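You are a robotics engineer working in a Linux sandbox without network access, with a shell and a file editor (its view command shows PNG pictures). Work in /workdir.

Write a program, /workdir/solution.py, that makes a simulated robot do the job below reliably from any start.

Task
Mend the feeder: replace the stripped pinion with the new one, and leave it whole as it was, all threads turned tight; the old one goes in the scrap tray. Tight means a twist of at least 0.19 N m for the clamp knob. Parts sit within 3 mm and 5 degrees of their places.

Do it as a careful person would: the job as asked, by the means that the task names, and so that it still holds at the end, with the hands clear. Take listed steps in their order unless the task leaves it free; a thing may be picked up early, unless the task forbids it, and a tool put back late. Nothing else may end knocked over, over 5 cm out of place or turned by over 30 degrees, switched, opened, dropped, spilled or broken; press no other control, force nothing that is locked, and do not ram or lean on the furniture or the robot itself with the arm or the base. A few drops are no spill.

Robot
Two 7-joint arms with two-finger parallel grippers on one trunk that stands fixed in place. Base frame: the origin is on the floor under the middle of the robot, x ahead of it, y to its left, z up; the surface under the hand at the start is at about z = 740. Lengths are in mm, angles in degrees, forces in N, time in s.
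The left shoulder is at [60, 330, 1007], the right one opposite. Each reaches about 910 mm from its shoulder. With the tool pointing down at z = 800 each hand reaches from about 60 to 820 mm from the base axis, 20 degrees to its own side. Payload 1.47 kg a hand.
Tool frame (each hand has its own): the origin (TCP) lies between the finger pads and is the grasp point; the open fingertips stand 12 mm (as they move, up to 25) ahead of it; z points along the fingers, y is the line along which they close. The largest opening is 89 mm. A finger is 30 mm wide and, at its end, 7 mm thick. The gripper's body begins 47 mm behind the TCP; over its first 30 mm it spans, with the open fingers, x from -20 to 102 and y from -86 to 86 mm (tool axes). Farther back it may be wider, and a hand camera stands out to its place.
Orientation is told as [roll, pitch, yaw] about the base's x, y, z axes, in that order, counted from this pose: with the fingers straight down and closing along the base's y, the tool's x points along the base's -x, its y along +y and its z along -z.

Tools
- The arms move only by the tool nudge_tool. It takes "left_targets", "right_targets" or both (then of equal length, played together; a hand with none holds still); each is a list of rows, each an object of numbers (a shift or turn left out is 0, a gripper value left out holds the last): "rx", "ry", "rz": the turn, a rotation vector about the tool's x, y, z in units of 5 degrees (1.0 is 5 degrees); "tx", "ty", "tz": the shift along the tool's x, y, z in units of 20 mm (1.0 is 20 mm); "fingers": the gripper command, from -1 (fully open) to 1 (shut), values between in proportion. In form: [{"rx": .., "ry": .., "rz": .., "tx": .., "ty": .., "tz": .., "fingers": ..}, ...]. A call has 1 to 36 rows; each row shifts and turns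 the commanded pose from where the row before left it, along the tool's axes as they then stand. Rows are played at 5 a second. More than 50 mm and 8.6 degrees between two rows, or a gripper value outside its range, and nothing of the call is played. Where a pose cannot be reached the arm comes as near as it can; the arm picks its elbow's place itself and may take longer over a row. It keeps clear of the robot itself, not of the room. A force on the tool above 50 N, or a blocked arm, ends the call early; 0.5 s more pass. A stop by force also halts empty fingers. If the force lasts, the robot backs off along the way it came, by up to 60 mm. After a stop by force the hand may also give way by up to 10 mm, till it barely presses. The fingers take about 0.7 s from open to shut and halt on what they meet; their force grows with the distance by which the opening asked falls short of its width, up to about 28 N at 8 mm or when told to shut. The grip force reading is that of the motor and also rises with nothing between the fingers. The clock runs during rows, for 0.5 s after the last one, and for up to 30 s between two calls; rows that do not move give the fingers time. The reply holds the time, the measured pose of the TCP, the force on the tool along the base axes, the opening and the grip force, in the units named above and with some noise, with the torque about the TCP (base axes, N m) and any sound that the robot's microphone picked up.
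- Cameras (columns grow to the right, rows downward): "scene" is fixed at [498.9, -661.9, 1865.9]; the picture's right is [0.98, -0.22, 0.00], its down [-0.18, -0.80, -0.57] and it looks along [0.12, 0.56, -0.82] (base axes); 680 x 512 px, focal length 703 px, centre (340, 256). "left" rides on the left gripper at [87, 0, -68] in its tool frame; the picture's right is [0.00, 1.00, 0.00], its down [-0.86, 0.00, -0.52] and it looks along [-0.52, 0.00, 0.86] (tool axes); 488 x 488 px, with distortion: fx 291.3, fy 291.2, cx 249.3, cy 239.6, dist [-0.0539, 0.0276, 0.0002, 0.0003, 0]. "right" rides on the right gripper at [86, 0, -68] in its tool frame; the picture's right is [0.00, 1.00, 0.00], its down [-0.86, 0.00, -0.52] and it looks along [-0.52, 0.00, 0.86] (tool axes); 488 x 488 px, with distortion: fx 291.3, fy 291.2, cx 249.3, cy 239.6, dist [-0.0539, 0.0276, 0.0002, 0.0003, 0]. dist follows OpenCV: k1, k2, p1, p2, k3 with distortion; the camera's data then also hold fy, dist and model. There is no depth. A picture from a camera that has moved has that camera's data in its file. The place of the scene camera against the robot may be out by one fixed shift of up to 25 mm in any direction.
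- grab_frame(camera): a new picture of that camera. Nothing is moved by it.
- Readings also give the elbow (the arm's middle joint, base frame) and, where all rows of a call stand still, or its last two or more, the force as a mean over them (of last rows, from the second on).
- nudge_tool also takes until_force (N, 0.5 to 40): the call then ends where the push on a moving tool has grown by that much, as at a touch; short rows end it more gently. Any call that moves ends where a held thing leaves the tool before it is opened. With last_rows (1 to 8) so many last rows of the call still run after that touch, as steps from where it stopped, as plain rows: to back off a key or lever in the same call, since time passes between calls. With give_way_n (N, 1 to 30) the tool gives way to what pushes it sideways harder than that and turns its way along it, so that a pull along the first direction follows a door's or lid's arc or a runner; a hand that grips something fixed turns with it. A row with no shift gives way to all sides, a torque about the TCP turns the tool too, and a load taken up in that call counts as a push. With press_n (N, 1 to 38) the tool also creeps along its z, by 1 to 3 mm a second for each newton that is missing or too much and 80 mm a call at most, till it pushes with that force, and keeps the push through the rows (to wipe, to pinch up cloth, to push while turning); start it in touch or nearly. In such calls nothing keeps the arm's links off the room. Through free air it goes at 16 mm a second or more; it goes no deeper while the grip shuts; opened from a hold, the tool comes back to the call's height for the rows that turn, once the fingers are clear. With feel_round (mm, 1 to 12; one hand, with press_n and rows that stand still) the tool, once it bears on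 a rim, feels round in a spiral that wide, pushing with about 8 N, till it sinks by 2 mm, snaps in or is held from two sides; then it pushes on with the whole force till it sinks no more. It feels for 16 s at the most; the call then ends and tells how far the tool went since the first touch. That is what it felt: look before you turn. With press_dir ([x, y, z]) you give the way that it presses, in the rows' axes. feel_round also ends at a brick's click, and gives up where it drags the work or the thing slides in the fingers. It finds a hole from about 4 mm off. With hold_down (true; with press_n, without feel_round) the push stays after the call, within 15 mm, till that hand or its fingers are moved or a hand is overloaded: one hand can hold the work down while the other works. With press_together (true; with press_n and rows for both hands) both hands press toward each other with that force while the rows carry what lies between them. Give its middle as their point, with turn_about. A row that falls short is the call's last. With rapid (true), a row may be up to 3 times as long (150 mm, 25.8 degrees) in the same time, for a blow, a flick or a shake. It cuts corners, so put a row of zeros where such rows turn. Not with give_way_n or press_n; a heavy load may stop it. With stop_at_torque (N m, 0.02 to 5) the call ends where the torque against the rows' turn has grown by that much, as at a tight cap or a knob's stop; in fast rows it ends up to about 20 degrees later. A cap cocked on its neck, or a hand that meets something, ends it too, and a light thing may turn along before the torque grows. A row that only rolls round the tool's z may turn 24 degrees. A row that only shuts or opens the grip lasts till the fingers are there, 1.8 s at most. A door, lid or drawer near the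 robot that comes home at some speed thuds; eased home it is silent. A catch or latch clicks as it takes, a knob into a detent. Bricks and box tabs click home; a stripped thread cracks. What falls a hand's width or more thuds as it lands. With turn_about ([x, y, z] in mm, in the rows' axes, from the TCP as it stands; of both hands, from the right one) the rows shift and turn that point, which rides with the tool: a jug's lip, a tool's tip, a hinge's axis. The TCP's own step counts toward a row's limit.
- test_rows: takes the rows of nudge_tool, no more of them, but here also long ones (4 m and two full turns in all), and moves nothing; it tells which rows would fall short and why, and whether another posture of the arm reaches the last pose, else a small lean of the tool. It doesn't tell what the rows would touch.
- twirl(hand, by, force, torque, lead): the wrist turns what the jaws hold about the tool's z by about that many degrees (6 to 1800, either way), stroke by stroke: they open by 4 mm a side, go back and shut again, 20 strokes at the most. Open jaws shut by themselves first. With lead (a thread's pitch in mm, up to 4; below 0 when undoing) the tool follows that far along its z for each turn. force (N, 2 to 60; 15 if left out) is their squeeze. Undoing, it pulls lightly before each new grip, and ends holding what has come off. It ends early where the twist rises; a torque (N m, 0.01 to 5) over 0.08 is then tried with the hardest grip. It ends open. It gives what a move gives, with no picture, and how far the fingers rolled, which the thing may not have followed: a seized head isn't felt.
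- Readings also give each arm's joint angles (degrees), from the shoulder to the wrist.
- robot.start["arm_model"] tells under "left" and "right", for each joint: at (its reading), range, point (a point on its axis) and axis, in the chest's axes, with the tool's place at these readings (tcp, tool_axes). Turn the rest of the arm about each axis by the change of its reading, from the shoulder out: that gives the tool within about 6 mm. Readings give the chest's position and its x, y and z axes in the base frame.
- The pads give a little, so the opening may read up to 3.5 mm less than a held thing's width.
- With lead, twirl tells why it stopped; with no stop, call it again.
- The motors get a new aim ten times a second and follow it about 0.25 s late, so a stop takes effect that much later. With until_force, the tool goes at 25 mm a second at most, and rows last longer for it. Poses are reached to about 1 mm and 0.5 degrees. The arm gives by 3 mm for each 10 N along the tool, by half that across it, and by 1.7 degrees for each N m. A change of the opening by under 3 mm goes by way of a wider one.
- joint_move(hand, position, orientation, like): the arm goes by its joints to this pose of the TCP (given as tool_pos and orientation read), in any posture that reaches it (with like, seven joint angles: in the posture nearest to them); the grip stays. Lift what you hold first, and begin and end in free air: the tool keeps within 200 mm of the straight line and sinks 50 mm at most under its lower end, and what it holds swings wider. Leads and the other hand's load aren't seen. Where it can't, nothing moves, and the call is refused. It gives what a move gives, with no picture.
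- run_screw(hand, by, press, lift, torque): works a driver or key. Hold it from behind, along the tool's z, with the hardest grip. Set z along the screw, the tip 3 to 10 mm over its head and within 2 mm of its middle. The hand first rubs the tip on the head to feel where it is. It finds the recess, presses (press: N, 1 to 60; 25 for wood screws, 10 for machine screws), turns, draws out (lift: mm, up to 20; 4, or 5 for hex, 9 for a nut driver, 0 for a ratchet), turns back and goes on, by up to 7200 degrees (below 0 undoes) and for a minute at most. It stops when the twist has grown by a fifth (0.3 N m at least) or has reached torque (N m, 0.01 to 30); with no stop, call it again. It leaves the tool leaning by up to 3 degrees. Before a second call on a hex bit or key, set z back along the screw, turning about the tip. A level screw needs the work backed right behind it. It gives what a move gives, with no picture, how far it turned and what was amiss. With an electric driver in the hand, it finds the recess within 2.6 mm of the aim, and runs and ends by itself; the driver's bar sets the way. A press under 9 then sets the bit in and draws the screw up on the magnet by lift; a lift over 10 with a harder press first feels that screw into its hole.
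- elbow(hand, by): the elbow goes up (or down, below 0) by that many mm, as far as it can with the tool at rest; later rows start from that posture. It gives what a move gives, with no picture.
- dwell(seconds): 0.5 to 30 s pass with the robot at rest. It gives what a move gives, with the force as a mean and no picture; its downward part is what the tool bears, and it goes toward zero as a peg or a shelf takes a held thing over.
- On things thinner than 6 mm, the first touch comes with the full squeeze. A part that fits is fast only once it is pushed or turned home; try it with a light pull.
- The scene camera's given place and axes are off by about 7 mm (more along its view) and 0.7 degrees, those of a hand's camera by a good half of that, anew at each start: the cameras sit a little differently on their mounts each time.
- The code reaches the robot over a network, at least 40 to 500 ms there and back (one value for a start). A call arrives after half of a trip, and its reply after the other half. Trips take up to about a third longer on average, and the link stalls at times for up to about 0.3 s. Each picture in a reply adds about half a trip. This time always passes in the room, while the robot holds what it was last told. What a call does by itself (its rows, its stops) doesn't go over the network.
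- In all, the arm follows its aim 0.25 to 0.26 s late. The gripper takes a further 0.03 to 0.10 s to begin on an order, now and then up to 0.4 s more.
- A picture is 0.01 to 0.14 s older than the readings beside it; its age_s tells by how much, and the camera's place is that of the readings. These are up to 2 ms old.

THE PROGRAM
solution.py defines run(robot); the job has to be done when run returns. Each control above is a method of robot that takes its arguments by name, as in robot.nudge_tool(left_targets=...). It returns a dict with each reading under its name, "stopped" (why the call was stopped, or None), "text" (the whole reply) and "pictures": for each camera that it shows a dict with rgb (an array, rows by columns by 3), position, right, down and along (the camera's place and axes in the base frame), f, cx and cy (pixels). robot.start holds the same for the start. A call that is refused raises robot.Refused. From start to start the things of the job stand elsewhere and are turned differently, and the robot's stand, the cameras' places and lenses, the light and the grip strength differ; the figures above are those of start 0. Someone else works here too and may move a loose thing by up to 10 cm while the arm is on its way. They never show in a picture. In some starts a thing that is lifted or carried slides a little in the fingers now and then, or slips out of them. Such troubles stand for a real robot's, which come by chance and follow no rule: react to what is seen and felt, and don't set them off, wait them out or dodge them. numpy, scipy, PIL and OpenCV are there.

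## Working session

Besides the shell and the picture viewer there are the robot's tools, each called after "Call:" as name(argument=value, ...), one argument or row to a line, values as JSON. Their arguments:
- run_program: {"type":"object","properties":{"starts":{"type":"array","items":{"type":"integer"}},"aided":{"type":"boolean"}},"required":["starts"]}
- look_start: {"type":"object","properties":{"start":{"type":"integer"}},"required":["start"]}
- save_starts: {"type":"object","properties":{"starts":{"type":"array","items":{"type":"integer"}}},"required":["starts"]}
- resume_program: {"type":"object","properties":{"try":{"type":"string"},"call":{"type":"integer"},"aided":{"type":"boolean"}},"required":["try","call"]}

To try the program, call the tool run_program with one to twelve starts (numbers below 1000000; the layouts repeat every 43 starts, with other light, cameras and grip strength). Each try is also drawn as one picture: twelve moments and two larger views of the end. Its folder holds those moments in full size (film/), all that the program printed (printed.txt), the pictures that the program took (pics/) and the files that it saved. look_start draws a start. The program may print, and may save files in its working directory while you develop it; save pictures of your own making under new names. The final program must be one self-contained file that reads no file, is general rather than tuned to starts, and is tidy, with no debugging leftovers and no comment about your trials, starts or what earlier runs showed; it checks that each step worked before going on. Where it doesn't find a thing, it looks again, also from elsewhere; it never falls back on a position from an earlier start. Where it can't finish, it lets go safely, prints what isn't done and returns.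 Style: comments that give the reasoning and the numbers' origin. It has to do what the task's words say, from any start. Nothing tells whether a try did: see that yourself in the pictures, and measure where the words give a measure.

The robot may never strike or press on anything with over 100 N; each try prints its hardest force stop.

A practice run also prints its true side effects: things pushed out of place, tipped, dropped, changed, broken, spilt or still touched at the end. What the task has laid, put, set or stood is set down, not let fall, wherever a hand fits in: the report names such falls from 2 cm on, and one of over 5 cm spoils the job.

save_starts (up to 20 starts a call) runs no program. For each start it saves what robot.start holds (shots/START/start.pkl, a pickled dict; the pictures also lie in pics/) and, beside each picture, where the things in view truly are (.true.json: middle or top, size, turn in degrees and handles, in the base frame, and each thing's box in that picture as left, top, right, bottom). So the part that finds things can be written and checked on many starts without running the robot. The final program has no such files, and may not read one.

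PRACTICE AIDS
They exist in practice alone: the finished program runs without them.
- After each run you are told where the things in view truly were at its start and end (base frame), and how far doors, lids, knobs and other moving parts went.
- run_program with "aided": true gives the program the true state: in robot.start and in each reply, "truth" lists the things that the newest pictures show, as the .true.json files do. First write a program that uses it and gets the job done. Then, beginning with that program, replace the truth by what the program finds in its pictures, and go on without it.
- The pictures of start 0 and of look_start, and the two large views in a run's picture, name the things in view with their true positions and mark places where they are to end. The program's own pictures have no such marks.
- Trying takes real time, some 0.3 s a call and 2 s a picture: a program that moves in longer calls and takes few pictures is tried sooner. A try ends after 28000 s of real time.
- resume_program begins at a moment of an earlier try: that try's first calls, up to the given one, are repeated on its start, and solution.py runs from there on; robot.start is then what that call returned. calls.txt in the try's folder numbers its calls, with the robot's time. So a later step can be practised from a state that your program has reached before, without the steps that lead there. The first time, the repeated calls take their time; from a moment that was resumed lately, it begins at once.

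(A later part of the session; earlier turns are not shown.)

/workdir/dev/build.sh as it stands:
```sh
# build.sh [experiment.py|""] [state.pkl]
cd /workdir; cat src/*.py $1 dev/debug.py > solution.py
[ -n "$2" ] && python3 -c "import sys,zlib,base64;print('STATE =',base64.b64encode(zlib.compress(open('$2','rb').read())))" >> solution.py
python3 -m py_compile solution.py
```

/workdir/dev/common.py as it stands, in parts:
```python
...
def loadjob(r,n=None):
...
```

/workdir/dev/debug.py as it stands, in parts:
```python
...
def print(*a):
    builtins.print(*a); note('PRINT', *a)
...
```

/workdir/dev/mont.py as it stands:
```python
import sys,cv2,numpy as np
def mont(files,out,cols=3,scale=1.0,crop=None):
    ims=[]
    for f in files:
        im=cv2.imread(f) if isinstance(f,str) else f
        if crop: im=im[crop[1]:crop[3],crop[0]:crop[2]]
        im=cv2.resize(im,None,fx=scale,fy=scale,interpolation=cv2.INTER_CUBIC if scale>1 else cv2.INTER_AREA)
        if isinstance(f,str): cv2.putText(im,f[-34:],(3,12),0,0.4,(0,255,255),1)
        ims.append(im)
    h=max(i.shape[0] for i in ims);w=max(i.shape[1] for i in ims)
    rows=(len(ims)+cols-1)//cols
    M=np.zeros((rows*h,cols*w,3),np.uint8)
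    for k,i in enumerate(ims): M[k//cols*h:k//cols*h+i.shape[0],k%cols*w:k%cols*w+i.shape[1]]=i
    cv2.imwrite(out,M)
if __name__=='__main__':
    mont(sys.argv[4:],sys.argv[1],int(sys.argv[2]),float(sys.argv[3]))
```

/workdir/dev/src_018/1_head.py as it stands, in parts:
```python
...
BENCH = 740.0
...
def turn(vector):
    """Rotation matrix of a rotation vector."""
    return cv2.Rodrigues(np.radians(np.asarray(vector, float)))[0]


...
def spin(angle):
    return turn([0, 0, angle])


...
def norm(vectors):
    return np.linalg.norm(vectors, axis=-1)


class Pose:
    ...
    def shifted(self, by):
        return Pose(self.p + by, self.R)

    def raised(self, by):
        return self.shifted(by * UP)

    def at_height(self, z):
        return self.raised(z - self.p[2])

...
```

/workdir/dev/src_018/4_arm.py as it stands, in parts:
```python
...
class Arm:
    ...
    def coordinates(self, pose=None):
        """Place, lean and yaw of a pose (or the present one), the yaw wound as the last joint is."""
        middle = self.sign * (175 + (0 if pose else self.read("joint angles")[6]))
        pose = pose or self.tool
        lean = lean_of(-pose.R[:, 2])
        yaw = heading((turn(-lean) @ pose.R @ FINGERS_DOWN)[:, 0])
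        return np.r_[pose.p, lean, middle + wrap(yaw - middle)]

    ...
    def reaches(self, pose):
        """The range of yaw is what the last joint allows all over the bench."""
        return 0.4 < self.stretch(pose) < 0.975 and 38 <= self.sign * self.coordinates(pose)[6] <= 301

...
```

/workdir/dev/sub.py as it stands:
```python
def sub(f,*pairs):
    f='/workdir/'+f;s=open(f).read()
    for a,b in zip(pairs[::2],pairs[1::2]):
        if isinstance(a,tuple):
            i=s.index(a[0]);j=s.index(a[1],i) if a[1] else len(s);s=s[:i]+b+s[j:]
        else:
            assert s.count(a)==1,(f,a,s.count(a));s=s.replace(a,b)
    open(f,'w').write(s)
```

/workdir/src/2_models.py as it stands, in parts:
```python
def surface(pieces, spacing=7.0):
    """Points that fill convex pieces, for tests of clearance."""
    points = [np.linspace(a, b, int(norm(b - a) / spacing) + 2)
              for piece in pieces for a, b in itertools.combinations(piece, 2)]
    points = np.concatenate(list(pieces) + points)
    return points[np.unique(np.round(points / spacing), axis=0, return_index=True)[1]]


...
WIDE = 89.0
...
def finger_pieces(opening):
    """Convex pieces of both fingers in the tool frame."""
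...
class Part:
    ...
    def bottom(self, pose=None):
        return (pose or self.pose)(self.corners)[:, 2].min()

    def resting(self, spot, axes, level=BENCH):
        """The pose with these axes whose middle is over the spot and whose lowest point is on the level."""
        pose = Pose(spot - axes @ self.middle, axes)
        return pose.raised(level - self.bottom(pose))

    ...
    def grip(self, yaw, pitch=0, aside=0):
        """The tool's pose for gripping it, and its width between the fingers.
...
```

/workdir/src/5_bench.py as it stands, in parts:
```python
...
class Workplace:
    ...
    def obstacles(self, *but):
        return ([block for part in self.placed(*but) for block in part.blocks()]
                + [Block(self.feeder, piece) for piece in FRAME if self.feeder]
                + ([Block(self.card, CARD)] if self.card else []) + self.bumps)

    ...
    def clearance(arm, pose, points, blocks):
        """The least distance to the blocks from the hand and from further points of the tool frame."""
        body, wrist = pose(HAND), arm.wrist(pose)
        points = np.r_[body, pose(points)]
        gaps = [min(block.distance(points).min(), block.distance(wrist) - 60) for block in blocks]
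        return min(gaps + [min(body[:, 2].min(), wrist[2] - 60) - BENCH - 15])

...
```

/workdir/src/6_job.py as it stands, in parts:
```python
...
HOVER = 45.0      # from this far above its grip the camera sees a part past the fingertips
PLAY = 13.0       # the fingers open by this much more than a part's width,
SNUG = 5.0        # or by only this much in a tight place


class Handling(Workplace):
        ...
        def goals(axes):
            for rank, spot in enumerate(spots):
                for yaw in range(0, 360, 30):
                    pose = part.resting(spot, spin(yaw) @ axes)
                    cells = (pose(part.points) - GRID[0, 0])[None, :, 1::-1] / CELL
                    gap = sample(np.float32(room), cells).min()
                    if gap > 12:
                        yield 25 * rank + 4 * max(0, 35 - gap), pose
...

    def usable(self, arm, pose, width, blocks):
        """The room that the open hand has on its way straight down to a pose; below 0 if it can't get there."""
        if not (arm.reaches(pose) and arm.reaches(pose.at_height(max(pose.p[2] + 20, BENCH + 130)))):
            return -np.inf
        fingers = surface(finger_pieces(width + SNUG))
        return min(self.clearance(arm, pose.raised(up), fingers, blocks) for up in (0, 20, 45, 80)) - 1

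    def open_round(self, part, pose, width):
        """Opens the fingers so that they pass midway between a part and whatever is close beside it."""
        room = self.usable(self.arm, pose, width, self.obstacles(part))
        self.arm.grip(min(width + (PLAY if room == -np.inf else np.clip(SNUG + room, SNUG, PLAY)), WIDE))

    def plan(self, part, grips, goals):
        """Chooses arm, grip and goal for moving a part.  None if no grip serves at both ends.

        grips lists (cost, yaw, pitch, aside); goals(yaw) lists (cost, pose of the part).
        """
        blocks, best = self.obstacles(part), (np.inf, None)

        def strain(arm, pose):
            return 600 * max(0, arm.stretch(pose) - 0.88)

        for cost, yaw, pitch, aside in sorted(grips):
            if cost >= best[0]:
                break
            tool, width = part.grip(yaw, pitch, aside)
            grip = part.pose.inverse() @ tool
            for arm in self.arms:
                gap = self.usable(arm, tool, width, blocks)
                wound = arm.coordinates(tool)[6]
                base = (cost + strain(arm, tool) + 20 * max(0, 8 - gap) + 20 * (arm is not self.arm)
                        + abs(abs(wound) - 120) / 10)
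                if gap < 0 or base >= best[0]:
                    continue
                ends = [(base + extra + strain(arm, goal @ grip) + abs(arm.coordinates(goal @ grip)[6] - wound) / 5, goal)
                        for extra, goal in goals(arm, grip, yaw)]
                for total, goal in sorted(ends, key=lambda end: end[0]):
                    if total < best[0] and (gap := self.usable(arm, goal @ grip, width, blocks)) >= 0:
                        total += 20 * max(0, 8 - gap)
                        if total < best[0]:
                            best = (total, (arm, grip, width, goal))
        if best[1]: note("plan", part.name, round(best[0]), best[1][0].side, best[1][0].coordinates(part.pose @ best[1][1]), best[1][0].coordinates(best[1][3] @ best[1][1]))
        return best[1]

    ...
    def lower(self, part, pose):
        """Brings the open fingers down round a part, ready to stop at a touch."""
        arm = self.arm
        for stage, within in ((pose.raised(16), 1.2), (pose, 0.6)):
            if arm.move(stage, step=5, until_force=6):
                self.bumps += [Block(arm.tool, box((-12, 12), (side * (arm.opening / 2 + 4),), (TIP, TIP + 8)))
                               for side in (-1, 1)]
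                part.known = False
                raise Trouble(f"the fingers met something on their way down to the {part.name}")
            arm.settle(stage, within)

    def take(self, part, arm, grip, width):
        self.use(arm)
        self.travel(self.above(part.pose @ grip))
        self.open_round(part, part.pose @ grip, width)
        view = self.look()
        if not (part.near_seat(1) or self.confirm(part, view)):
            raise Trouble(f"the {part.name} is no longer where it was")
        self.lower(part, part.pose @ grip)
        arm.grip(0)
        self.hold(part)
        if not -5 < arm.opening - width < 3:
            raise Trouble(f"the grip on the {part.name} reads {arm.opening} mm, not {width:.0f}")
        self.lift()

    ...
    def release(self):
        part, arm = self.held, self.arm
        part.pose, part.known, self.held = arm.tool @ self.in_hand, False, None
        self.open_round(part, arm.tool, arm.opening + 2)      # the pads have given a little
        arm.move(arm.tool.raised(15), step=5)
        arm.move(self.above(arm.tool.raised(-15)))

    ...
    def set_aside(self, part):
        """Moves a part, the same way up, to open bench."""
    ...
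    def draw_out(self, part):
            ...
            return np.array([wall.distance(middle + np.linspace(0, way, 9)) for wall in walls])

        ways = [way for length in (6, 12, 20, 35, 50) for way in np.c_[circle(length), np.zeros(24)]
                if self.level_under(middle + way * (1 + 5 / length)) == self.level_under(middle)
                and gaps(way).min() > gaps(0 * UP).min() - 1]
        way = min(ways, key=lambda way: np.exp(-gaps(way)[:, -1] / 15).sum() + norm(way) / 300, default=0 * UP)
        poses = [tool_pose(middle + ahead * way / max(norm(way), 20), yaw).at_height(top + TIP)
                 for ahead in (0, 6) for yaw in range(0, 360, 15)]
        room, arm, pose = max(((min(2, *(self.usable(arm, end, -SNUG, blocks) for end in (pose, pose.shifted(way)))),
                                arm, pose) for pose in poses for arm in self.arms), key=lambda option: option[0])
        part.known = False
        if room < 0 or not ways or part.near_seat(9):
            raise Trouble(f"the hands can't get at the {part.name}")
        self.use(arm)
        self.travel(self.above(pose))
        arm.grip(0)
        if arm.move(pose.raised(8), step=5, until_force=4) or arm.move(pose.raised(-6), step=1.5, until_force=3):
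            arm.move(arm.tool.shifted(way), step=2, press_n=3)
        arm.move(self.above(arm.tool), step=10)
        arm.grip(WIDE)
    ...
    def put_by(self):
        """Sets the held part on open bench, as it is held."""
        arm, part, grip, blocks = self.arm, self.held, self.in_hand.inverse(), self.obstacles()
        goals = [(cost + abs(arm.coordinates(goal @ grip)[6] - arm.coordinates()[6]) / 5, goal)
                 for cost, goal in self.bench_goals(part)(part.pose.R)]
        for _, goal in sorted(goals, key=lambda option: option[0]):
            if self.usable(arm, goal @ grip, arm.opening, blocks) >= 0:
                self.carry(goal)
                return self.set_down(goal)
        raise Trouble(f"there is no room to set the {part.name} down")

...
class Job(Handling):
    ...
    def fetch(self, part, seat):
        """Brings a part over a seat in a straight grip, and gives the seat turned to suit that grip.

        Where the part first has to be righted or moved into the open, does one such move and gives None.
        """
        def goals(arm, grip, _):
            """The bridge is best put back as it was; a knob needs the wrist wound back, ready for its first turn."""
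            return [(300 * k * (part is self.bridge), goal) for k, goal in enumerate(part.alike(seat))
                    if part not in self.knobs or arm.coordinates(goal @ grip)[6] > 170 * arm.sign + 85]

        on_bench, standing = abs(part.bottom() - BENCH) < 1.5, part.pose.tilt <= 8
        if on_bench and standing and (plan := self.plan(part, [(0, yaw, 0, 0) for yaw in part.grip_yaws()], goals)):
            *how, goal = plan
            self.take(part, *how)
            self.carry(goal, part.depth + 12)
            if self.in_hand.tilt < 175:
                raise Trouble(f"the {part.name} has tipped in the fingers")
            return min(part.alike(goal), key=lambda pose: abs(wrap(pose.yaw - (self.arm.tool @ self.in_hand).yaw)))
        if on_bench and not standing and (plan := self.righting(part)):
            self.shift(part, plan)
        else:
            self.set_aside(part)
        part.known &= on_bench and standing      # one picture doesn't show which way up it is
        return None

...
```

```bash
cd /workdir/dev && python3 - <<'E'
from sub import sub
sub('src/6_job.py',
'''PLAY = 13.0       # the fingers open by this much more than a part's width,
SNUG = 5.0        # or by only this much in a tight place
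''','''PLAY = 13.0       # the fingers open by this much more than a part's width, where there is room
''',
('    def usable(','    def plan('),'''    def passage(self, arm, pose, width, blocks):
        """The opening with which the fingers best go straight down round a width, and a cost for being cramped."""
        for play in (PLAY, 9, 5):
            fingers = surface(finger_pieces(max(0, width + play)))
            gap = min(self.clearance(arm, pose.raised(up), fingers, blocks) for up in (0, 20, 45, 80))
            if gap > play / 9:
                return min(width + play, WIDE), 20 * max(0, 6.5 - gap) + 15 * (PLAY - play)
            if gap < -4:
                break
        return min(width + 7, WIDE), np.inf

    def hindrance(self, arm, pose, width, blocks):
        """The cost of bringing the open hand down to a pose; infinite if it can't get there."""
        if arm.reaches(pose) and arm.reaches(pose.at_height(max(pose.p[2] + 20, BENCH + 130))):
            return self.passage(arm, pose, width, blocks)[1]
        return np.inf

''',
('                gap = self.usable(arm, tool, width, blocks)','        if best[1]: note'),'''                wound = arm.coordinates(tool)[6]
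                base = (cost + strain(arm, tool) + self.hindrance(arm, tool, width, blocks)
                        + 20 * (arm is not self.arm) + abs(abs(wound) - 120) / 10)
                if base >= best[0]:
                    continue
                ends = [(base + extra + strain(arm, goal @ grip) + abs(arm.coordinates(goal @ grip)[6] - wound) / 5, goal)
                        for extra, goal in goals(arm, grip, yaw)]
                for total, goal in sorted(ends, key=lambda end: end[0]):
                    if total < best[0]:
                        total += self.hindrance(arm, goal @ grip, width, blocks)
                    if total < best[0]:
                        best = (total, (arm, grip, width, goal))
''',
'        self.open_round(part, part.pose @ grip, width)\n','        arm.grip(self.passage(arm, part.pose @ grip, width, self.obstacles(part))[0])\n',
'        self.open_round(part, arm.tool, arm.opening + 2)      # the pads have given a little\n',
'        arm.grip(self.passage(arm, arm.tool, arm.opening + 2, self.obstacles())[0])      # the pads have given a little\n',
('        room, arm, pose = max(((min(2','        part.known = False\n        if room'),'''        cost, arm, pose = min(((max(self.hindrance(arm, end, -PLAY, blocks) for end in (pose, pose.shifted(way))),
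                                arm, pose) for pose in poses for arm in self.arms), key=lambda option: max(option[0], 60))
''',
'if room < 0 or not ways','if cost == np.inf or not ways',
'if self.usable(arm, goal @ grip, arm.opening, blocks) >= 0:','if self.hindrance(arm, goal @ grip, arm.opening, blocks) < np.inf:',
'abs(part.bottom() - BENCH) < 1.5, part','part.bottom() < BENCH + 1.5, part')
E
cat > t12.py <<'E'
from common import *
import time
job=loadjob((18,21),336)
p=job.new
p.pose=p.resting(np.array([592,-124,740.]),spin(-116+180)@turn([107,0,0])); p.known=True
for h in (-116,-26,64,154):
    p.pose=p.resting(np.array([592,-124,740.]),spin(h)@turn([107,0,0])); p.known=True
    job.shift=lambda *a:print('shift')
    job.use=lambda *a:1/0
    t=time.time()
    try: job.set_aside(p)
    except Exception as e: print(repr(e))
    print(time.time()-t)
E
python3 t12.py; (timeout 500 python3 t11.py)
```

```text
plan new pinion 269 right [ 597.96 -126.08  775.29   -0.      0.      0.   -176.  ] [ 471.2     6.18  775.29   -0.     -0.      0.   -146.  ]
shift
4.015527963638306
plan new pinion 406 right [ 603.38 -117.95  775.29    0.      0.     -0.   -161.  ] [ 475.93   -1.83  775.29   -0.     -0.      0.   -221.  ]
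shift
7.906697034835815
ZeroDivisionError('division by zero')
10.360474109649658
plan new pinion 397 right [ 596.75 -125.28  775.29    0.     -0.      0.   -176.  ] [463.73   9.76 775.29  -0.     0.     0.   -56.  ]
shift
8.652564764022827
```

```bash
cd /workdir && bash dev/build.sh "" ; nproc
```

```text
2
```

Call:
run_program(
  starts=[23,25,26,28,29,31,32,33,34,35,36,37],
  aided=true,
)

```text
start 23: the program ran to its end; ended at 262 s after 151 calls; force stops 0; side effects: none; picture: runs/019_start23/film.png
truly, at the start (base frame, mm): new pinion middle [400.0, 161.0, 753.0], turned 111.0 degrees; gear bridge middle [605.0, 0.0, 836.0], turned -90.0 degrees; clamp knob middle [605.0, 66.0, 843.0], turned -90.0 degrees; clamp knob middle [605.0, -66.0, 843.0], turned -90.0 degrees; stripped pinion middle [605.0, 30.0, 811.0], turned -90.0 degrees; scrap tray top [706.0, -173.0, 744.0], turned -81.0 degrees; yellow relay middle [555.0, 395.0, 753.0], turned -84.0 degrees; pad packet middle [675.0, 260.0, 751.0], turned -100.0 degrees; terminal block middle [555.0, 455.0, 751.0], turned -94.0 degrees; scrap tray middle [706.0, -173.0, 755.0], turned -81.0 degrees
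truly, at the end (base frame, mm): new pinion middle [332.0, 216.0, 753.0], turned 114.0 degrees; gear bridge middle [605.0, 0.0, 836.0], turned -90.0 degrees; clamp knob middle [605.0, 66.0, 843.0], turned -90.0 degrees; clamp knob middle [605.0, -66.0, 843.0], turned -90.0 degrees; stripped pinion middle [605.0, 30.0, 811.0], turned -90.0 degrees; scrap tray top [706.0, -173.0, 744.0], turned -81.0 degrees; yellow relay middle [555.0, 395.0, 753.0], turned -84.0 degrees; terminal block middle [555.0, 455.0, 751.0], turned -94.0 degrees; pad packet middle [675.0, 260.0, 751.0], turned -100.0 degrees; fan cover middle [690.0, 445.0, 752.0], turned -88.0 degrees
Trying again: the right arm was stopped: out of reach.
Trying again: the right arm was stopped: out of reach.
Trying again: the right arm was stopped: out of reach.
Trying again: the right arm was stopped: out of reach.
Trying again: the right arm was stopped: out of reach.
Trying again: the right arm was stopped: out of reach.
Trying again: the right arm was stopped: out of reach.
Trying again: the right arm was stopped: out of reach.
Trying again: the right arm was stopped: out of reach.
Trying again: the right arm was stopped: out of reach.
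Stopped because the right arm was stopped: out of reach. Not done: taking the first knob off; taking the second knob off; taking the bridge off; putting the old pinion in the tray; fitting the new pinion; putting the bridge back; tightening the first knob; tightening the second knob; a last look at the tray; moving the hands clear.
The hand may not be clear: the right arm was stopped: out of reach.

start 25: the program ran to its end; ended at 1210 s after 301 calls; force stops 0; side effects: none; picture: runs/019_start25/film.png
truly, at the start (base frame, mm): new pinion middle [451.0, 83.0, 753.0], turned 176.0 degrees; gear bridge middle [605.0, 0.0, 836.0], turned -90.0 degrees; clamp knob middle [605.0, 66.0, 843.0], turned -90.0 degrees; clamp knob middle [605.0, -66.0, 843.0], turned -90.0 degrees; stripped pinion middle [605.0, 30.0, 811.0], turned -90.0 degrees; scrap tray top [500.0, -161.0, 744.0], turned -79.0 degrees; scrap tray middle [500.0, -161.0, 755.0], turned -79.0 degrees; yellow relay middle [555.0, 395.0, 753.0], turned -84.0 degrees; pad packet middle [675.0, 260.0, 751.0], turned -101.0 degrees; terminal block middle [555.0, 455.0, 751.0], turned -94.0 degrees
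truly, at the end (base frame, mm): new pinion middle [605.0, 30.0, 811.0], turned 151.0 degrees; gear bridge middle [605.0, 0.0, 836.0], turned -90.0 degrees; clamp knob middle [605.0, 66.0, 843.0], turned -153.0 degrees; clamp knob middle [605.0, -66.0, 843.0], turned -54.0 degrees; stripped pinion middle [501.0, -161.0, 757.0], turned -90.0 degrees; scrap tray top [500.0, -161.0, 744.0], turned -79.0 degrees; yellow relay middle [555.0, 395.0, 753.0], turned -84.0 degrees; terminal block middle [555.0, 455.0, 751.0], turned -94.0 degrees; terminal block middle [555.0, 510.0, 751.0], turned -85.0 degrees; scrap tray middle [500.0, -161.0, 755.0], turned -79.0 degrees; clip packet middle [635.0, -460.0, 751.0], turned -1.0 degrees
Trying again: the grip on the clamp knob reads 0.1 mm, not 26.
The feeder is mended.

start 26: the program ran to its end; ended at 1070 s after 277 calls; force stops 0; side effects: none; picture: runs/019_start26/film.png
truly, at the start (base frame, mm): new pinion middle [716.0, -120.0, 753.0], turned -21.0 degrees; gear bridge middle [655.0, 0.0, 836.0], turned -90.0 degrees; clamp knob middle [655.0, 66.0, 843.0], turned -90.0 degrees; clamp knob middle [655.0, -66.0, 843.0], turned -90.0 degrees; stripped pinion middle [655.0, 30.0, 811.0], turned -90.0 degrees; scrap tray top [552.0, -172.0, 744.0], turned -121.0 degrees; scrap tray middle [552.0, -172.0, 755.0], turned -121.0 degrees
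truly, at the end (base frame, mm): new pinion middle [655.0, 30.0, 811.0], turned -30.0 degrees; gear bridge middle [655.0, 1.0, 836.0], turned -90.0 degrees; clamp knob middle [655.0, 66.0, 843.0], turned -121.0 degrees; clamp knob middle [655.0, -66.0, 843.0], turned -19.0 degrees; stripped pinion middle [552.0, -171.0, 757.0], turned -90.0 degrees; scrap tray top [552.0, -172.0, 744.0], turned -121.0 degrees; yellow relay middle [605.0, 395.0, 753.0], turned -84.0 degrees; terminal block middle [605.0, 455.0, 751.0], turned -94.0 degrees; terminal block middle [605.0, 510.0, 751.0], turned -85.0 degrees; scrap tray middle [552.0, -172.0, 755.0], turned -121.0 degrees
The feeder is mended.

start 28: the program ran to its end; ended at 1108 s after 299 calls; force stops 0; side effects: none; picture: runs/019_start28/film.png
truly, at the start (base frame, mm): new pinion middle [601.0, 164.0, 753.0], turned 35.0 degrees; gear bridge middle [655.0, 50.0, 836.0], turned -90.0 degrees; clamp knob middle [655.0, 116.0, 843.0], turned -90.0 degrees; clamp knob middle [655.0, -16.0, 843.0], turned -90.0 degrees; stripped pinion middle [655.0, 80.0, 811.0], turned -90.0 degrees; scrap tray top [654.0, -187.0, 744.0], turned -94.0 degrees; scrap tray middle [654.0, -187.0, 755.0], turned -94.0 degrees
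truly, at the end (base frame, mm): new pinion middle [655.0, 80.0, 811.0], turned 30.0 degrees; gear bridge middle [655.0, 50.0, 836.0], turned -90.0 degrees; clamp knob middle [655.0, 116.0, 843.0], turned -127.0 degrees; clamp knob middle [655.0, -16.0, 843.0], turned -22.0 degrees; stripped pinion middle [654.0, -188.0, 757.0], turned -90.0 degrees; scrap tray top [654.0, -187.0, 744.0], turned -94.0 degrees; yellow relay middle [605.0, 445.0, 753.0], turned -84.0 degrees; terminal block middle [605.0, 505.0, 751.0], turned -94.0 degrees; terminal block middle [605.0, 560.0, 751.0], turned -85.0 degrees
Trying again: the gear bridge is no longer where it was.
The feeder is mended.

start 29: the program ran to its end; ended at 1113 s after 263 calls; force stops 0; side effects: none; picture: runs/019_start29/film.png
truly, at the start (base frame, mm): new pinion middle [680.0, 57.0, 753.0], turned -5.0 degrees; gear bridge middle [605.0, 0.0, 836.0], turned -90.0 degrees; clamp knob middle [605.0, 66.0, 843.0], turned -90.0 degrees; clamp knob middle [605.0, -66.0, 843.0], turned -90.0 degrees; stripped pinion middle [605.0, 30.0, 811.0], turned -90.0 degrees; scrap tray top [561.0, -204.0, 744.0], turned -123.0 degrees; scrap tray middle [561.0, -204.0, 755.0], turned -123.0 degrees; yellow relay middle [555.0, 395.0, 753.0], turned -84.0 degrees; pad packet middle [675.0, 260.0, 751.0], turned -100.0 degrees; terminal block middle [555.0, 455.0, 751.0], turned -94.0 degrees; clip packet middle [635.0, -460.0, 751.0], turned -1.0 degrees; terminal block middle [555.0, 510.0, 751.0], turned -85.0 degrees
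truly, at the end (base frame, mm): new pinion middle [605.0, 30.0, 811.0], turned 30.0 degrees; gear bridge middle [605.0, 0.0, 836.0], turned -90.0 degrees; clamp knob middle [605.0, 66.0, 843.0], turned -128.0 degrees; clamp knob middle [605.0, -66.0, 843.0], turned -56.0 degrees; stripped pinion middle [562.0, -203.0, 757.0], turned -90.0 degrees; scrap tray top [561.0, -204.0, 744.0], turned -123.0 degrees; yellow relay middle [555.0, 395.0, 753.0], turned -84.0 degrees; terminal block middle [555.0, 455.0, 751.0], turned -94.0 degrees; scrap tray middle [561.0, -204.0, 755.0], turned -123.0 degrees; clip packet middle [635.0, -460.0, 751.0], turned -1.0 degrees
The feeder is mended.

start 31: the program ran to its end; ended at 1144 s after 290 calls; force stops 0; side effects: none; picture: runs/019_start31/film.png
truly, at the start (base frame, mm): new pinion middle [502.0, 113.0, 753.0], turned 20.0 degrees; gear bridge middle [655.0, 50.0, 836.0], turned -90.0 degrees; clamp knob middle [655.0, 116.0, 843.0], turned -90.0 degrees; clamp knob middle [655.0, -16.0, 843.0], turned -90.0 degrees; stripped pinion middle [655.0, 80.0, 811.0], turned -90.0 degrees; scrap tray top [591.0, -150.0, 744.0], turned -108.0 degrees; scrap tray middle [591.0, -150.0, 755.0], turned -108.0 degrees
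truly, at the end (base frame, mm): new pinion middle [655.0, 80.0, 811.0], turned 30.0 degrees; gear bridge middle [655.0, 50.0, 836.0], turned -90.0 degrees; clamp knob middle [655.0, 116.0, 843.0], turned -126.0 degrees; clamp knob middle [655.0, -16.0, 843.0], turned -19.0 degrees; stripped pinion middle [592.0, -149.0, 757.0], turned -89.0 degrees; scrap tray top [591.0, -150.0, 744.0], turned -108.0 degrees; yellow relay middle [605.0, 445.0, 753.0], turned -84.0 degrees; terminal block middle [605.0, 505.0, 751.0], turned -94.0 degrees; terminal block middle [605.0, 560.0, 751.0], turned -85.0 degrees
The feeder is mended.

start 32: the program ran to its end; ended at 1105 s after 294 calls; force stops 0; side effects: none; picture: runs/019_start32/film.png
truly, at the start (base frame, mm): new pinion middle [666.0, 167.0, 753.0], turned 124.0 degrees; gear bridge middle [605.0, 0.0, 836.0], turned -90.0 degrees; clamp knob middle [605.0, 66.0, 843.0], turned -90.0 degrees; clamp knob middle [605.0, -66.0, 843.0], turned -90.0 degrees; stripped pinion middle [605.0, 30.0, 811.0], turned -90.0 degrees; scrap tray top [513.0, -198.0, 744.0], turned -106.0 degrees; scrap tray middle [513.0, -198.0, 755.0], turned -106.0 degrees; pad packet middle [675.0, 260.0, 751.0], turned -100.0 degrees; yellow relay middle [555.0, 395.0, 753.0], turned -84.0 degrees; terminal block middle [555.0, 455.0, 751.0], turned -94.0 degrees; clip packet middle [635.0, -460.0, 751.0], turned -1.0 degrees
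truly, at the end (base frame, mm): new pinion middle [605.0, 30.0, 811.0], turned 150.0 degrees; gear bridge middle [605.0, 0.0, 836.0], turned -90.0 degrees; clamp knob middle [605.0, 66.0, 843.0], turned -123.0 degrees; clamp knob middle [605.0, -66.0, 843.0], turned -54.0 degrees; stripped pinion middle [513.0, -198.0, 757.0], turned -90.0 degrees; scrap tray top [513.0, -198.0, 744.0], turned -106.0 degrees; yellow relay middle [555.0, 395.0, 753.0], turned -84.0 degrees; scrap tray middle [513.0, -198.0, 755.0], turned -106.0 degrees; clip packet middle [635.0, -460.0, 751.0], turned -1.0 degrees
The feeder is mended.

start 33: the program ran to its end; ended at 1239 s after 286 calls; force stops 0; side effects: none; picture: runs/019_start33/film.png
truly, at the start (base frame, mm): new pinion middle [469.0, 54.0, 753.0], turned -18.0 degrees; gear bridge middle [655.0, -50.0, 836.0], turned -90.0 degrees; clamp knob middle [655.0, 16.0, 843.0], turned -90.0 degrees; clamp knob middle [655.0, -116.0, 843.0], turned -90.0 degrees; stripped pinion middle [655.0, -20.0, 811.0], turned -90.0 degrees; scrap tray top [695.0, -252.0, 744.0], turned -64.0 degrees
truly, at the end (base frame, mm): new pinion middle [655.0, -20.0, 811.0], turned -30.0 degrees; gear bridge middle [655.0, -49.0, 836.0], turned -90.0 degrees; clamp knob middle [655.0, 16.0, 843.0], turned -124.0 degrees; clamp knob middle [655.0, -116.0, 843.0], turned -24.0 degrees; stripped pinion middle [696.0, -251.0, 757.0], turned -90.0 degrees; scrap tray top [695.0, -252.0, 744.0], turned -64.0 degrees
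Trying again: a part slipped out of the fingers.
The feeder is mended.

start 34: the program ran to its end; ended at 1090 s after 285 calls; force stops 0; side effects: none; picture: runs/019_start34/film.png
truly, at the start (base frame, mm): new pinion middle [699.0, -127.0, 753.0], turned 103.0 degrees; gear bridge middle [655.0, 0.0, 836.0], turned -90.0 degrees; clamp knob middle [655.0, 66.0, 843.0], turned -90.0 degrees; clamp knob middle [655.0, -66.0, 843.0], turned -90.0 degrees; stripped pinion middle [655.0, 30.0, 811.0], turned -90.0 degrees; scrap tray top [520.0, -174.0, 744.0], turned -114.0 degrees; scrap tray middle [520.0, -174.0, 755.0], turned -114.0 degrees; yellow relay middle [605.0, 395.0, 753.0], turned -84.0 degrees; pad packet middle [725.0, 260.0, 751.0], turned -100.0 degrees
truly, at the end (base frame, mm): new pinion middle [655.0, 31.0, 811.0], turned 90.0 degrees; gear bridge middle [655.0, 1.0, 836.0], turned -90.0 degrees; clamp knob middle [655.0, 66.0, 843.0], turned -122.0 degrees; clamp knob middle [655.0, -66.0, 843.0], turned -22.0 degrees; stripped pinion middle [521.0, -174.0, 757.0], turned -90.0 degrees; scrap tray top [520.0, -174.0, 744.0], turned -114.0 degrees; yellow relay middle [605.0, 395.0, 753.0], turned -84.0 degrees; terminal block middle [605.0, 455.0, 751.0], turned -94.0 degrees; terminal block middle [605.0, 510.0, 751.0], turned -85.0 degrees; scrap tray middle [520.0, -174.0, 755.0], turned -114.0 degrees
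The feeder is mended.

start 35: the program ran to its end; ended at 1151 s after 303 calls; force stops 0; side effects: none; picture: runs/019_start35/film.png
truly, at the start (base frame, mm): new pinion middle [534.0, 113.0, 753.0], turned -20.0 degrees; gear bridge middle [655.0, 50.0, 836.0], turned -90.0 degrees; clamp knob middle [655.0, 116.0, 843.0], turned -90.0 degrees; clamp knob middle [655.0, -16.0, 843.0], turned -90.0 degrees; stripped pinion middle [655.0, 80.0, 811.0], turned -90.0 degrees; scrap tray top [595.0, -125.0, 744.0], turned -69.0 degrees; scrap tray middle [595.0, -125.0, 755.0], turned -69.0 degrees
truly, at the end (base frame, mm): new pinion middle [655.0, 80.0, 811.0], turned 36.0 degrees; gear bridge middle [656.0, 50.0, 836.0], turned -90.0 degrees; clamp knob middle [655.0, 116.0, 843.0], turned -122.0 degrees; clamp knob middle [655.0, -16.0, 843.0], turned -24.0 degrees; stripped pinion middle [594.0, -125.0, 757.0], turned -90.0 degrees; scrap tray top [595.0, -125.0, 744.0], turned -69.0 degrees; yellow relay middle [605.0, 445.0, 753.0], turned -84.0 degrees; terminal block middle [605.0, 505.0, 751.0], turned -94.0 degrees; terminal block middle [605.0, 560.0, 751.0], turned -85.0 degrees
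Trying again: the new pinion stops 13 mm above its seat.
Trying again: the new pinion does not come free.
The feeder is mended.

start 36: the program ran to its end; ended at 1113 s after 317 calls; force stops 0; side effects: none; picture: runs/019_start36/film.png
truly, at the start (base frame, mm): new pinion middle [756.0, 11.0, 753.0], turned -14.0 degrees; gear bridge middle [605.0, 100.0, 836.0], turned -90.0 degrees; clamp knob middle [605.0, 166.0, 843.0], turned -90.0 degrees; clamp knob middle [605.0, 34.0, 843.0], turned -90.0 degrees; stripped pinion middle [605.0, 130.0, 811.0], turned -90.0 degrees; scrap tray top [652.0, -103.0, 744.0], turned -75.0 degrees
truly, at the end (base frame, mm): new pinion middle [605.0, 130.0, 811.0], turned 30.0 degrees; gear bridge middle [605.0, 100.0, 836.0], turned -90.0 degrees; clamp knob middle [605.0, 166.0, 843.0], turned -122.0 degrees; clamp knob middle [605.0, 34.0, 843.0], turned -124.0 degrees; stripped pinion middle [651.0, -102.0, 757.0], turned -60.0 degrees; scrap tray top [652.0, -103.0, 744.0], turned -75.0 degrees; clip packet middle [635.0, -360.0, 751.0], turned -1.0 degrees
Trying again: the new pinion stops 12 mm above its seat.
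Trying again: the new pinion does not come free.
The feeder is mended.

start 37: the program ran to its end; ended at 1158 s after 276 calls; force stops 0; side effects: none; picture: runs/019_start37/film.png
truly, at the start (base frame, mm): new pinion middle [588.0, 168.0, 753.0], turned 121.0 degrees; gear bridge middle [605.0, 0.0, 836.0], turned -90.0 degrees; clamp knob middle [605.0, 66.0, 843.0], turned -90.0 degrees; clamp knob middle [605.0, -66.0, 843.0], turned -90.0 degrees; stripped pinion middle [605.0, 30.0, 811.0], turned -90.0 degrees; scrap tray top [644.0, -243.0, 744.0], turned -112.0 degrees; scrap tray middle [644.0, -243.0, 755.0], turned -112.0 degrees
truly, at the end (base frame, mm): gear bridge middle [605.0, 0.0, 836.0], turned -90.0 degrees; clamp knob middle [605.0, 66.0, 843.0], turned -123.0 degrees; clamp knob middle [605.0, -66.0, 843.0], turned -53.0 degrees; stripped pinion middle [645.0, -243.0, 757.0], turned -90.0 degrees; scrap tray top [644.0, -243.0, 744.0], turned -112.0 degrees; clip packet middle [635.0, -460.0, 751.0], turned -1.0 degrees
The feeder is mended.
```

```bash
cd /workdir/runs && for s in 35 36; do echo == $s; sed -n '/STEP fitting the new/,/STEP putting the bridge/p' 019_start$s/log.txt | sed 's/  */ /g' | cut -c1-250; done; grep -h 'bore\|found new' 019_start35/log.txt 019_start36/log.txt | cut -c1-200; grep -m3 -B6 'PRINT' 019_start23/trace.txt | cut -c1-420 | head -24
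```

```text
== 35
[143 605s] STEP fitting the new pinion
[143 605s] plan new pinion 76 left [533.62 112.48 780. 0. -0. 0. 129.65] [654.99 80.26 837.7 0. -0. 0. 120.04]
[147 612s] confirm new pinion v027 0.96 [ 0.58 -0.07 0. ]
[147 612s] confirmed new pinion true ([534.0, 113.0, 753.0], -20.0, 0) err [ 0.2 -0.6 0. ] yaw 0.2 tilt 0.0
[154 623s] in hand v028 new pinion open 17.3 share 0.95 moved [ 0.8 0. -0.54] [ 0. -3.47 -0.14] | prior true ([654.0, 82.0, 846.0], -30.0, 0) err [ 0.5 -0.4 -0.5] yaw 0.0 tilt 0.2 | fit err [ 0.9 -1.1 0. ] yaw 0.2 tilt 3.5
[164 636s] sink [ 0.14 -0.39 9.65] [ 1.8 -1.6 -1.9]
[166 640s] sink [ 0.14 -0.69 7.15] [ 1.8 -0.1 -1.3]
[168 644s] sink [ 0.14 -0.59 6.75] [ 0.6 -1.7 -1.3]
[170 647s] sink [ 0.34 -0.69 6.05] [ 1. -1.4 -0.5]
[172 651s] sink [ 0.24 -1.09 6.85] [ 1. -1.7 0.6]
[174 654s] sink [ 0.64 -0.89 8.35] [ 1.5 -0.5 0.4]
[176 658s] sink [ 0.44 -1.19 9.65] [ 0.5 -0.1 0.3]
[178 662s] sink [ 0.74 -0.69 11.85] [ 0.5 -1. 0.7]
[180 666s] sink [ 0.14 -1.09 12.85] [ 1.8 -0.6 -0.1]
[182 670s] sink [ 0.04 -1.29 12.75] [ 0.3 -1.3 0.6]
[184 673s] sink [ 0.04 -1.39 12.65] [ 0.9 -0.7 0.8]
[184 673s] PRINT Trying again: the new pinion stops 13 mm above its seat.
[191 682s] PRINT Trying again: the new pinion does not come free.
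[203 702s] recognise new pinion ['v030', 'v031'] [(0, 797.7, 0.75, 0.84), (90, 797.7, 0.29, 0.73), (90, 797.7, 0.2, 0.72), (106, 797.7, 0.4, 0.75), (106, 797.7, 0.41, 0.78), (180, 797.7, 0.3, 0.7)]
[203 702s] recognise new pinion ['v030', 'v031'] [(0, 798.0, 0.75, 0.84), (92, 795.4, 0.49, 0.76), (92, 793.4, 0.32, 0.77), (100, 793.3, 0.38, 0.78), (103, 795.5, 0.43, 0.8), (162, 788.8, 0.37, 0.78)]
[203 702s] bore -11.0
[203 702s] found new pinion true ([655.0, 80.0, 811.0], 36.0, 0) err [-0.4 0.1 -0.3] yaw -0.1 tilt 0.0
[203 702s] STEP putting the bridge back
== 36
[140 571s] STEP fitting the new pinion
[140 571s] plan new pinion 123 left [757.11 9.87 783.62 -13.82 -14.46 0. 136.29] [ 536.29 -126.24 783.62 -13.82 -14.46 0. 136.29]
[144 576s] confirm new pinion v027 0.91 [0.13 0.22 0. ]
[144 576s] confirmed new pinion true ([756.0, 11.0, 753.0], -14.0, 0) err [-0.1 0.3 0. ] yaw 0.5 tilt 0.0
[151 587s] in hand v028 new pinion open 17.0 share 1.0 moved [-0.22 -0. -0.11] [ 0. -0.58 -0.75] | prior true ([535.0, -125.0, 798.0], -14.0, 0) err [ 0.1 0.4 -0.4] yaw 0.5 tilt 0.0 | fit err [-0.1 0.5 -0.4] yaw 1.2 tilt 0.6
[153 592s] set down new pinion -0.0
[158 596s] confirm new pinion v029 0.94 [-0.11 0.42 0. ]
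[158 596s] confirmed new pinion true ([536.0, -125.0, 753.0], -14.0, 0) err [-0.4 0.3 0. ] yaw 0.3 tilt 0.0
[158 596s] plan new pinion 85 left [ 535.61 -124.72 780. 0. -0. 0. 136.33] [605.02 130.03 838.43 0. -0. 0. 119.94]
[162 600s] confirm new pinion v030 0.97 [ 0.09 -0.11 0. ]
[162 600s] confirmed new pinion true ([536.0, -125.0, 753.0], -14.0, 0) err [-0.3 0.2 0. ] yaw 0.3 tilt 0.0
[170 613s] in hand v031 new pinion open 17.3 share 0.96 moved [ 1.43 0. -1.31] [ 0. -3.6 -0.28] | prior true ([603.0, 129.0, 847.0], -30.0, 0) err [ 0.1 0.5 -0.1] yaw 0.2 tilt 0.2 | fit err [ 0.8 -0.7 1.2] yaw 0.5 tilt 3.8
[179 624s] sink [ 0.49 -0.89 7.63] [ 1.9 -2.4 0. ]
[181 627s] sink [ 0.19 -0.89 7.53] [ 2.3 -1.5 1.5]
[183 630s] sink [ 0.19 -0.99 7.23] [ 1.3 -2.3 0.9]
[185 633s] sink [ 0.79 -0.79 7.13] [ 0.7 -1.5 1.3]
[187 636s] sink [ 0.19 -1.39 7.23] [ 2.4 -1.9 -1.5]
[189 639s] sink [ 0.89 -1.09 9.33] [ 0.8 -1.7 0.3]
[191 642s] sink [-0.01 -1.49 10.33] [ 1.3 -0.3 0.2]
[193 646s] sink [ 1.09 -0.79 11.53] [ 0.4 -1.1 0.2]
[195 649s] sink [-0.01 -1.39 12.53] [ 1.2 -1.4 1. ]
[197 652s] sink [-0.21 -1.69 12.43] [ 0.8 -1.1 0.6]
[199 655s] sink [-0.41 -1.79 12.33] [ 1.2 -2. 0.6]
[199 655s] PRINT Trying again: the new pinion stops 12 mm above its seat.
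[206 663s] PRINT Trying again: the new pinion does not come free.
[218 680s] recognise new pinion ['v033', 'v034'] [(0, 798.4, 0.74, 0.86), (90, 798.4, 0.31, 0.72), (90, 798.4, 0.26, 0.73), (106, 798.4, 0.33, 0.72), (106, 798.4, 0.36, 0.77), (180, 798.4, 0.27, 0.68)]
[218 680s] recognise new pinion ['v033', 'v034'] [(1, 798.0, 0.74, 0.86), (94, 793.9, 0.34, 0.78), (99, 795.3, 0.5, 0.78), (96, 793.9, 0.33, 0.78), (103, 796.2, 0.49, 0.79), (162, 789.4, 0.36, 0.79)]
[218 680s] bore -9.91
[218 680s] found new pinion true ([605.0, 130.0, 811.0], 30.0, 0) err [0.2 0.4 0.4] yaw 0.1 tilt 0.0
[218 680s] STEP putting the bridge back
[53 110s] bore -19.02
[53 110s]    found new pinion true ([534.0, 113.0, 753.0], -20.0, 0) err [-0.4 -0.5  0. ] yaw -0.4 tilt 0.0
[203 702s] bore -11.0
[203 702s]    found new pinion true ([655.0, 80.0, 811.0], 36.0, 0) err [-0.4  0.1 -0.3] yaw -0.1 tilt 0.0
[53 103s] bore -9.98
[53 103s]    found new pinion true ([756.0, 11.0, 753.0], -14.0, 0) err [-0.2  0.1  0. ] yaw 0.3 tilt 0.0
[218 680s] bore -9.91
[218 680s]    found new pinion true ([605.0, 130.0, 811.0], 30.0, 0) err [0.2 0.4 0.4] yaw 0.1 tilt 0.0
99 199.0 nudge r targ=22 [335.6,221.1,837.1] [0.2,-13.0,-116.6] [-0.1,0.1,1.0] [-0.02,0.02,-0.03] 89.0 0.0 J [35, 61, 55, 64, -43, 89, 20] right hand out of reach, approached as far as the arm can: row 1 (row 1: the arm would meet the other arm; short by 3.0 mm and 0.0 degrees)
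## EVENT right hand out of reach, approached as far as the arm can: row 1 (row 1: the arm would meet the other arm; short by 3.0 mm and 0.0 degrees)
100 199.9 nudge r targ=22 [335.6,221.1,837.1] [0.2,-13.0,-116.6] [0.6,0.6,-0.4] [0.01,0.0,-0.03] 89.0 0.1 J [35, 61, 55, 64, -43, 89, 20] right hand out of reach, approached as far as the arm can: row 1 (row 1: the arm would meet the other arm; short by 4.0 mm and 0.0 degrees)
## EVENT right hand out of reach, approached as far as the arm can: row 1 (row 1: the arm would meet the other arm; short by 4.0 mm and 0.0 degrees)
101 200.8 nudge r targ=22 [335.6,221.1,837.1] [0.2,-13.0,-116.6] [-1.0,-0.1,-0.2] [0.0,0.03,0.04] 89.0 0.1 J [35, 61, 55, 64, -43, 89, 20] right hand out of reach, approached as far as the arm can: row 1 (row 1: the arm would meet the other arm; short by 4.0 mm and 0.0 degrees)
## EVENT right hand out of reach, approached as far as the arm can: row 1 (row 1: the arm would meet the other arm; short by 4.0 mm and 0.0 degrees)
## PRINT Trying again: the right arm was stopped: out of reach.
--
104 205.1 nudge r targ=22 [335.6,221.1,837.1] [0.2,-13.0,-116.6] [0.4,0.4,0.5] [0.01,0.01,-0.01] 89.0 0.0 J [35, 61, 55, 64, -43, 89, 20] right hand out of reach, approached as far as the arm can: row 1 (row 1: the arm would meet the other arm; short by 4.0 mm and 0.0 degrees)
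## EVENT right hand out of reach, approached as far as the arm can: row 1 (row 1: the arm would meet the other arm; short by 4.0 mm and 0.0 degrees)
105 206.0 nudge r targ=22 [335.6,221.1,837.1] [0.2,-13.0,-116.6] [1.0,-0.2,0.3] [-0.02,0.03,0.02] 89.0 0.1 J [35, 61, 55, 64, -43, 89, 20] right hand out of reach, approached as far as the arm can: row 1 (row 1: the arm would meet the other arm; short by 4.0 mm and 0.0 degrees)
## EVENT right hand out of reach, approached as far as the arm can: row 1 (row 1: the arm would meet the other arm; short by 4.0 mm and 0.0 degrees)
106 207.0 nudge r targ=22 [335.6,221.1,837.1] [0.2,-13.0,-116.6] [0.5,0.9,0.0] [-0.01,0.03,0.01] 89.0 0.0 J [35, 61, 55, 64, -43, 89, 20] right hand out of reach, approached as far as the arm can: row 1 (row 1: the arm would meet the other arm; short by 4.0 mm and 0.0 degrees)
## EVENT right hand out of reach, approached as far as the arm can: row 1 (row 1: the arm would meet the other arm; short by 4.0 mm and 0.0 degrees)
## PRINT Trying again: the right arm was stopped: out of reach.
--
109 211.3 nudge r targ=22 [335.6,221.1,837.1] [0.2,-13.0,-116.6] [-1.3,0.1,0.0] [0.02,0.01,0.01] 89.0 0.0 J [35, 61, 55, 64, -43, 89, 20] right hand out of reach, approached as far as the arm can: row 1 (row 1: the arm would meet the other arm; short by 4.0 mm and 0.0 degrees)
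## EVENT right hand out of reach, approached as far as the arm can: row 1 (row 1: the arm would meet the other arm; short by 4.0 mm and 0.0 degrees)
110 212.2 nudge r targ=22 [335.6,221.1,837.1] [0.2,-13.0,-116.6] [0.6,0.1,0.0] [0.02,-0.02,0.02] 89.0 0.1 J [35, 61, 55, 64, -43, 89, 20] right hand out of reach, approached as far as the arm can: row 1 (row 1: the arm would meet the other arm; short by 4.0 mm and 0.0 degrees)
## EVENT right hand out of reach, approached as far as the arm can: row 1 (row 1: the arm would meet the other arm; short by 4.0 mm and 0.0 degrees)
111 213.1 nudge r targ=22 [335.6,221.1,837.1] [0.2,-13.0,-116.6] [-0.4,-0.7,-0.3] [-0.02,-0.01,0.0] 89.0 0.1 J [35, 61, 55, 64, -43, 89, 20] right hand out of reach, approached as far as the arm can: row 1 (row 1: the arm would meet the other arm; short by 4.0 mm and 0.0 degrees)
## EVENT right hand out of reach, approached as far as the arm can: row 1 (row 1: the arm would meet the other arm; short by 4.0 mm and 0.0 degrees)
## PRINT Trying again: the right arm was stopped: out of reach.
```

```bash
cd /workdir/runs && cat > ../dev/inhand.py <<'E'
import re,glob,sys,numpy as np
np.set_printoptions(precision=1,suppress=True,linewidth=200)
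A=lambda s:np.array(s.split(),float)
rows=[]
for f in sorted(glob.glob('/workdir/runs/*/log.txt')):
    r=f.split('/')[-2]
    if int(r[:3])<int(sys.argv[1]): continue
    for l in open(f):
        m=re.search(r'in hand (v\d+) (.*?) open ([\d.]+) share ([\d.]+) moved \[(.*?)\] \[(.*?)\] \| prior true \(\[(.*?)\], (\S+), (\d+)\) err \[(.*?)\] yaw (\S+) tilt (\S+) \| fit err \[(.*?)\] yaw (\S+) tilt (\S+)',l)
        if m: rows.append(dict(r=r,v=m[1],n=m[2],o=float(m[3]),sh=float(m[4]),mv=A(m[5]),mr=A(m[6]),z=float(m[7].split(',')[2]),tt=float(m[9]),pe=A(m[10]),py=float(m[11]),pt=float(m[12]),fe=A(m[13]),fy=float(m[14]),ft=float(m[15])))
for n in ('clamp knob','gear bridge','new pinion','stripped pinion'):
    R=[r for r in rows if r['n']==n and r['pt']<8]
    q=lambda x:np.percentile(x,[50,90,100])
    if not R: continue
    print(n,len(R),'prior err',q([np.linalg.norm(r['pe']) for r in R]),'fit err',q([np.linalg.norm(r['fe']) for r in R]),'prior tilt err',q([abs(r['pt']-r['tt']) for r in R]),'fit tilt err',q([abs(r['ft']-r['tt']) for r in R]))
    for r in R:
        if np.linalg.norm(r['pe'])>2.5 or abs(r['pt']-r['tt'])>2 or (n!='stripped pinion' and abs(r['ft']-r['tt'])>2.8): print('   ',r['r'],r['v'],'z',r['z'],'sh',r['sh'],'mv',r['mv'],r['mr'],'true tilt',r['tt'],'prior',r['pe'],r['pt'],'fit',r['fe'],r['ft'])
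E
python3 ../dev/inhand.py 10 | sed 's/  */ /g'
```

```text
clamp knob 173 prior err [0.7 1.6 5.2] fit err [ 0.8 1.5 21.7] prior tilt err [ 0.2 0.5 11.3] fit tilt err [ 0.4 0.9 15.4]
 015_start18 v042 z 789.0 sh 1.0 mv [-0. 0. 4.] [ 0. -0.6 -0. ] true tilt 0.0 prior [ 0.1 -0.9 3.9] 0.2 fit [ 0.1 -0.9 -0.1] 0.4
 015_start18 v049 z 789.0 sh 1.0 mv [-0.8 -0. 4. ] [-0. -0.1 -0. ] true tilt 0.0 prior [-0.3 1. 4.1] 0.2 fit [-0.3 0.2 0.1] 0.2
 015_start18 v056 z 789.0 sh 1.0 mv [-0.1 -0. 4.3] [-0. 0.2 -0. ] true tilt 0.0 prior [-0.3 -0.2 4.1] 0.8 fit [-0.4 -0.3 -0.2] 0.8
 015_start30 v049 z 791.0 sh 1.0 mv [-0.8 0. 3.4] [-0. -0.1 0. ] true tilt 0.0 prior [-0.3 0.9 2.9] 0.4 fit [-0.3 0.2 -0.5] 0.4
 015_start30 v075 z 790.0 sh 1.0 mv [-0.8 0. 3.9] [-0. 0.1 -0. ] true tilt 1.0 prior [-0.5 1. 3. ] 0.4 fit [-0.1 0.3 -0.9] 0.3
 016_start3 v017 z 789.0 sh 1.0 mv [-1. -0. 3.] [-0. 0.1 0. ] true tilt 0.0 prior [0.3 0.7 3.1] 0.3 fit [ 0.6 -0.3 0.1] 0.3
 017_start7 v079 z 793.0 sh 0.66 mv [-0.3 0. -0.6] [ 0. -3.2 0. ] true tilt 0.0 prior [ 0.5 0. -0.8] 0.0 fit [ 0.6 -0.3 -0.2] 3.2
 017_start9 v044 z 793.0 sh 1.0 mv [4.3 0. 1.2] [-0. -0.5 0. ] true tilt 0.0 prior [ 3. 4.2 -0.5] 0.2 fit [ 0.8 0.3 -0.9] 0.3
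 018_start13 v112 z 793.0 sh 0.3 mv [-13.9 -0. 15. ] [ 0. -4.2 0. ] true tilt 16.0 prior [ 0.2 -1. -0.7] 4.7 fit [ 6.9 -19.2 -7.5] 0.6
 018_start17 v074 z 897.0 sh 1.0 mv [-0.4 0. -3.2] [-0. 0. 0.] true tilt 0.0 prior [ 0.5 -0.4 -3. ] 0.4 fit [ 0.5 -0.7 0.2] 0.4
 018_start22 v077 z 793.0 sh 0.65 mv [ 0. 0. -0.3] [-0. 2.9 0. ] true tilt 7.0 prior [-0.2 -0.7 -0.4] 0.3 fit [-0.3 -0.5 -0.2] 3.2
gear bridge 61 prior err [0.6 1.1 1.7] fit err [0.6 1.2 3.4] prior tilt err [0.3 0.9 1. ] fit tilt err [0.4 0.9 2.2]
new pinion 43 prior err [0.6 0.9 1.6] fit err [0.7 1.6 3.3] prior tilt err [0.2 0.8 1. ] fit tilt err [ 0.8 2.7 19.4]
 017_start0 v020 z 801.0 sh 0.79 mv [ 2.4 -0. 0.5] [ -0. -19. 0.4] true tilt 0.0 prior [ 0.4 0.7 -0.4] 0.1 fit [ 1.3 2.9 -0.9] 19.1
 017_start7 v020 z 803.0 sh 0.79 mv [ 3.5 -0. -0.6] [ -0. -19.4 -0.2] true tilt 0.0 prior [-0.1 -0.8 0.4] 0.1 fit [1.2 2.4 1. ] 19.4
 019_start35 v028 z 846.0 sh 0.95 mv [ 0.8 0. -0.5] [ 0. -3.5 -0.1] true tilt 0.0 prior [ 0.5 -0.4 -0.5] 0.2 fit [ 0.9 -1.1 0. ] 3.5
 019_start36 v031 z 847.0 sh 0.96 mv [ 1.4 0. -1.3] [ 0. -3.6 -0.3] true tilt 0.0 prior [ 0.1 0.5 -0.1] 0.2 fit [ 0.8 -0.7 1.2] 3.8
stripped pinion 33 prior err [0.6 1.2 2.1] fit err [0.7 1.5 2.9] prior tilt err [0.2 0.9 3.5] fit tilt err [0.5 1. 3.6]
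 019_start32 v025 z 804.0 sh 0.71 mv [ 1.9 0. -4. ] [-0. 1.1 0.8] true tilt 4.0 prior [ 0.3 -0.5 -2. ] 0.5 fit [ 0.8 -1.5 2.3] 1.6
```

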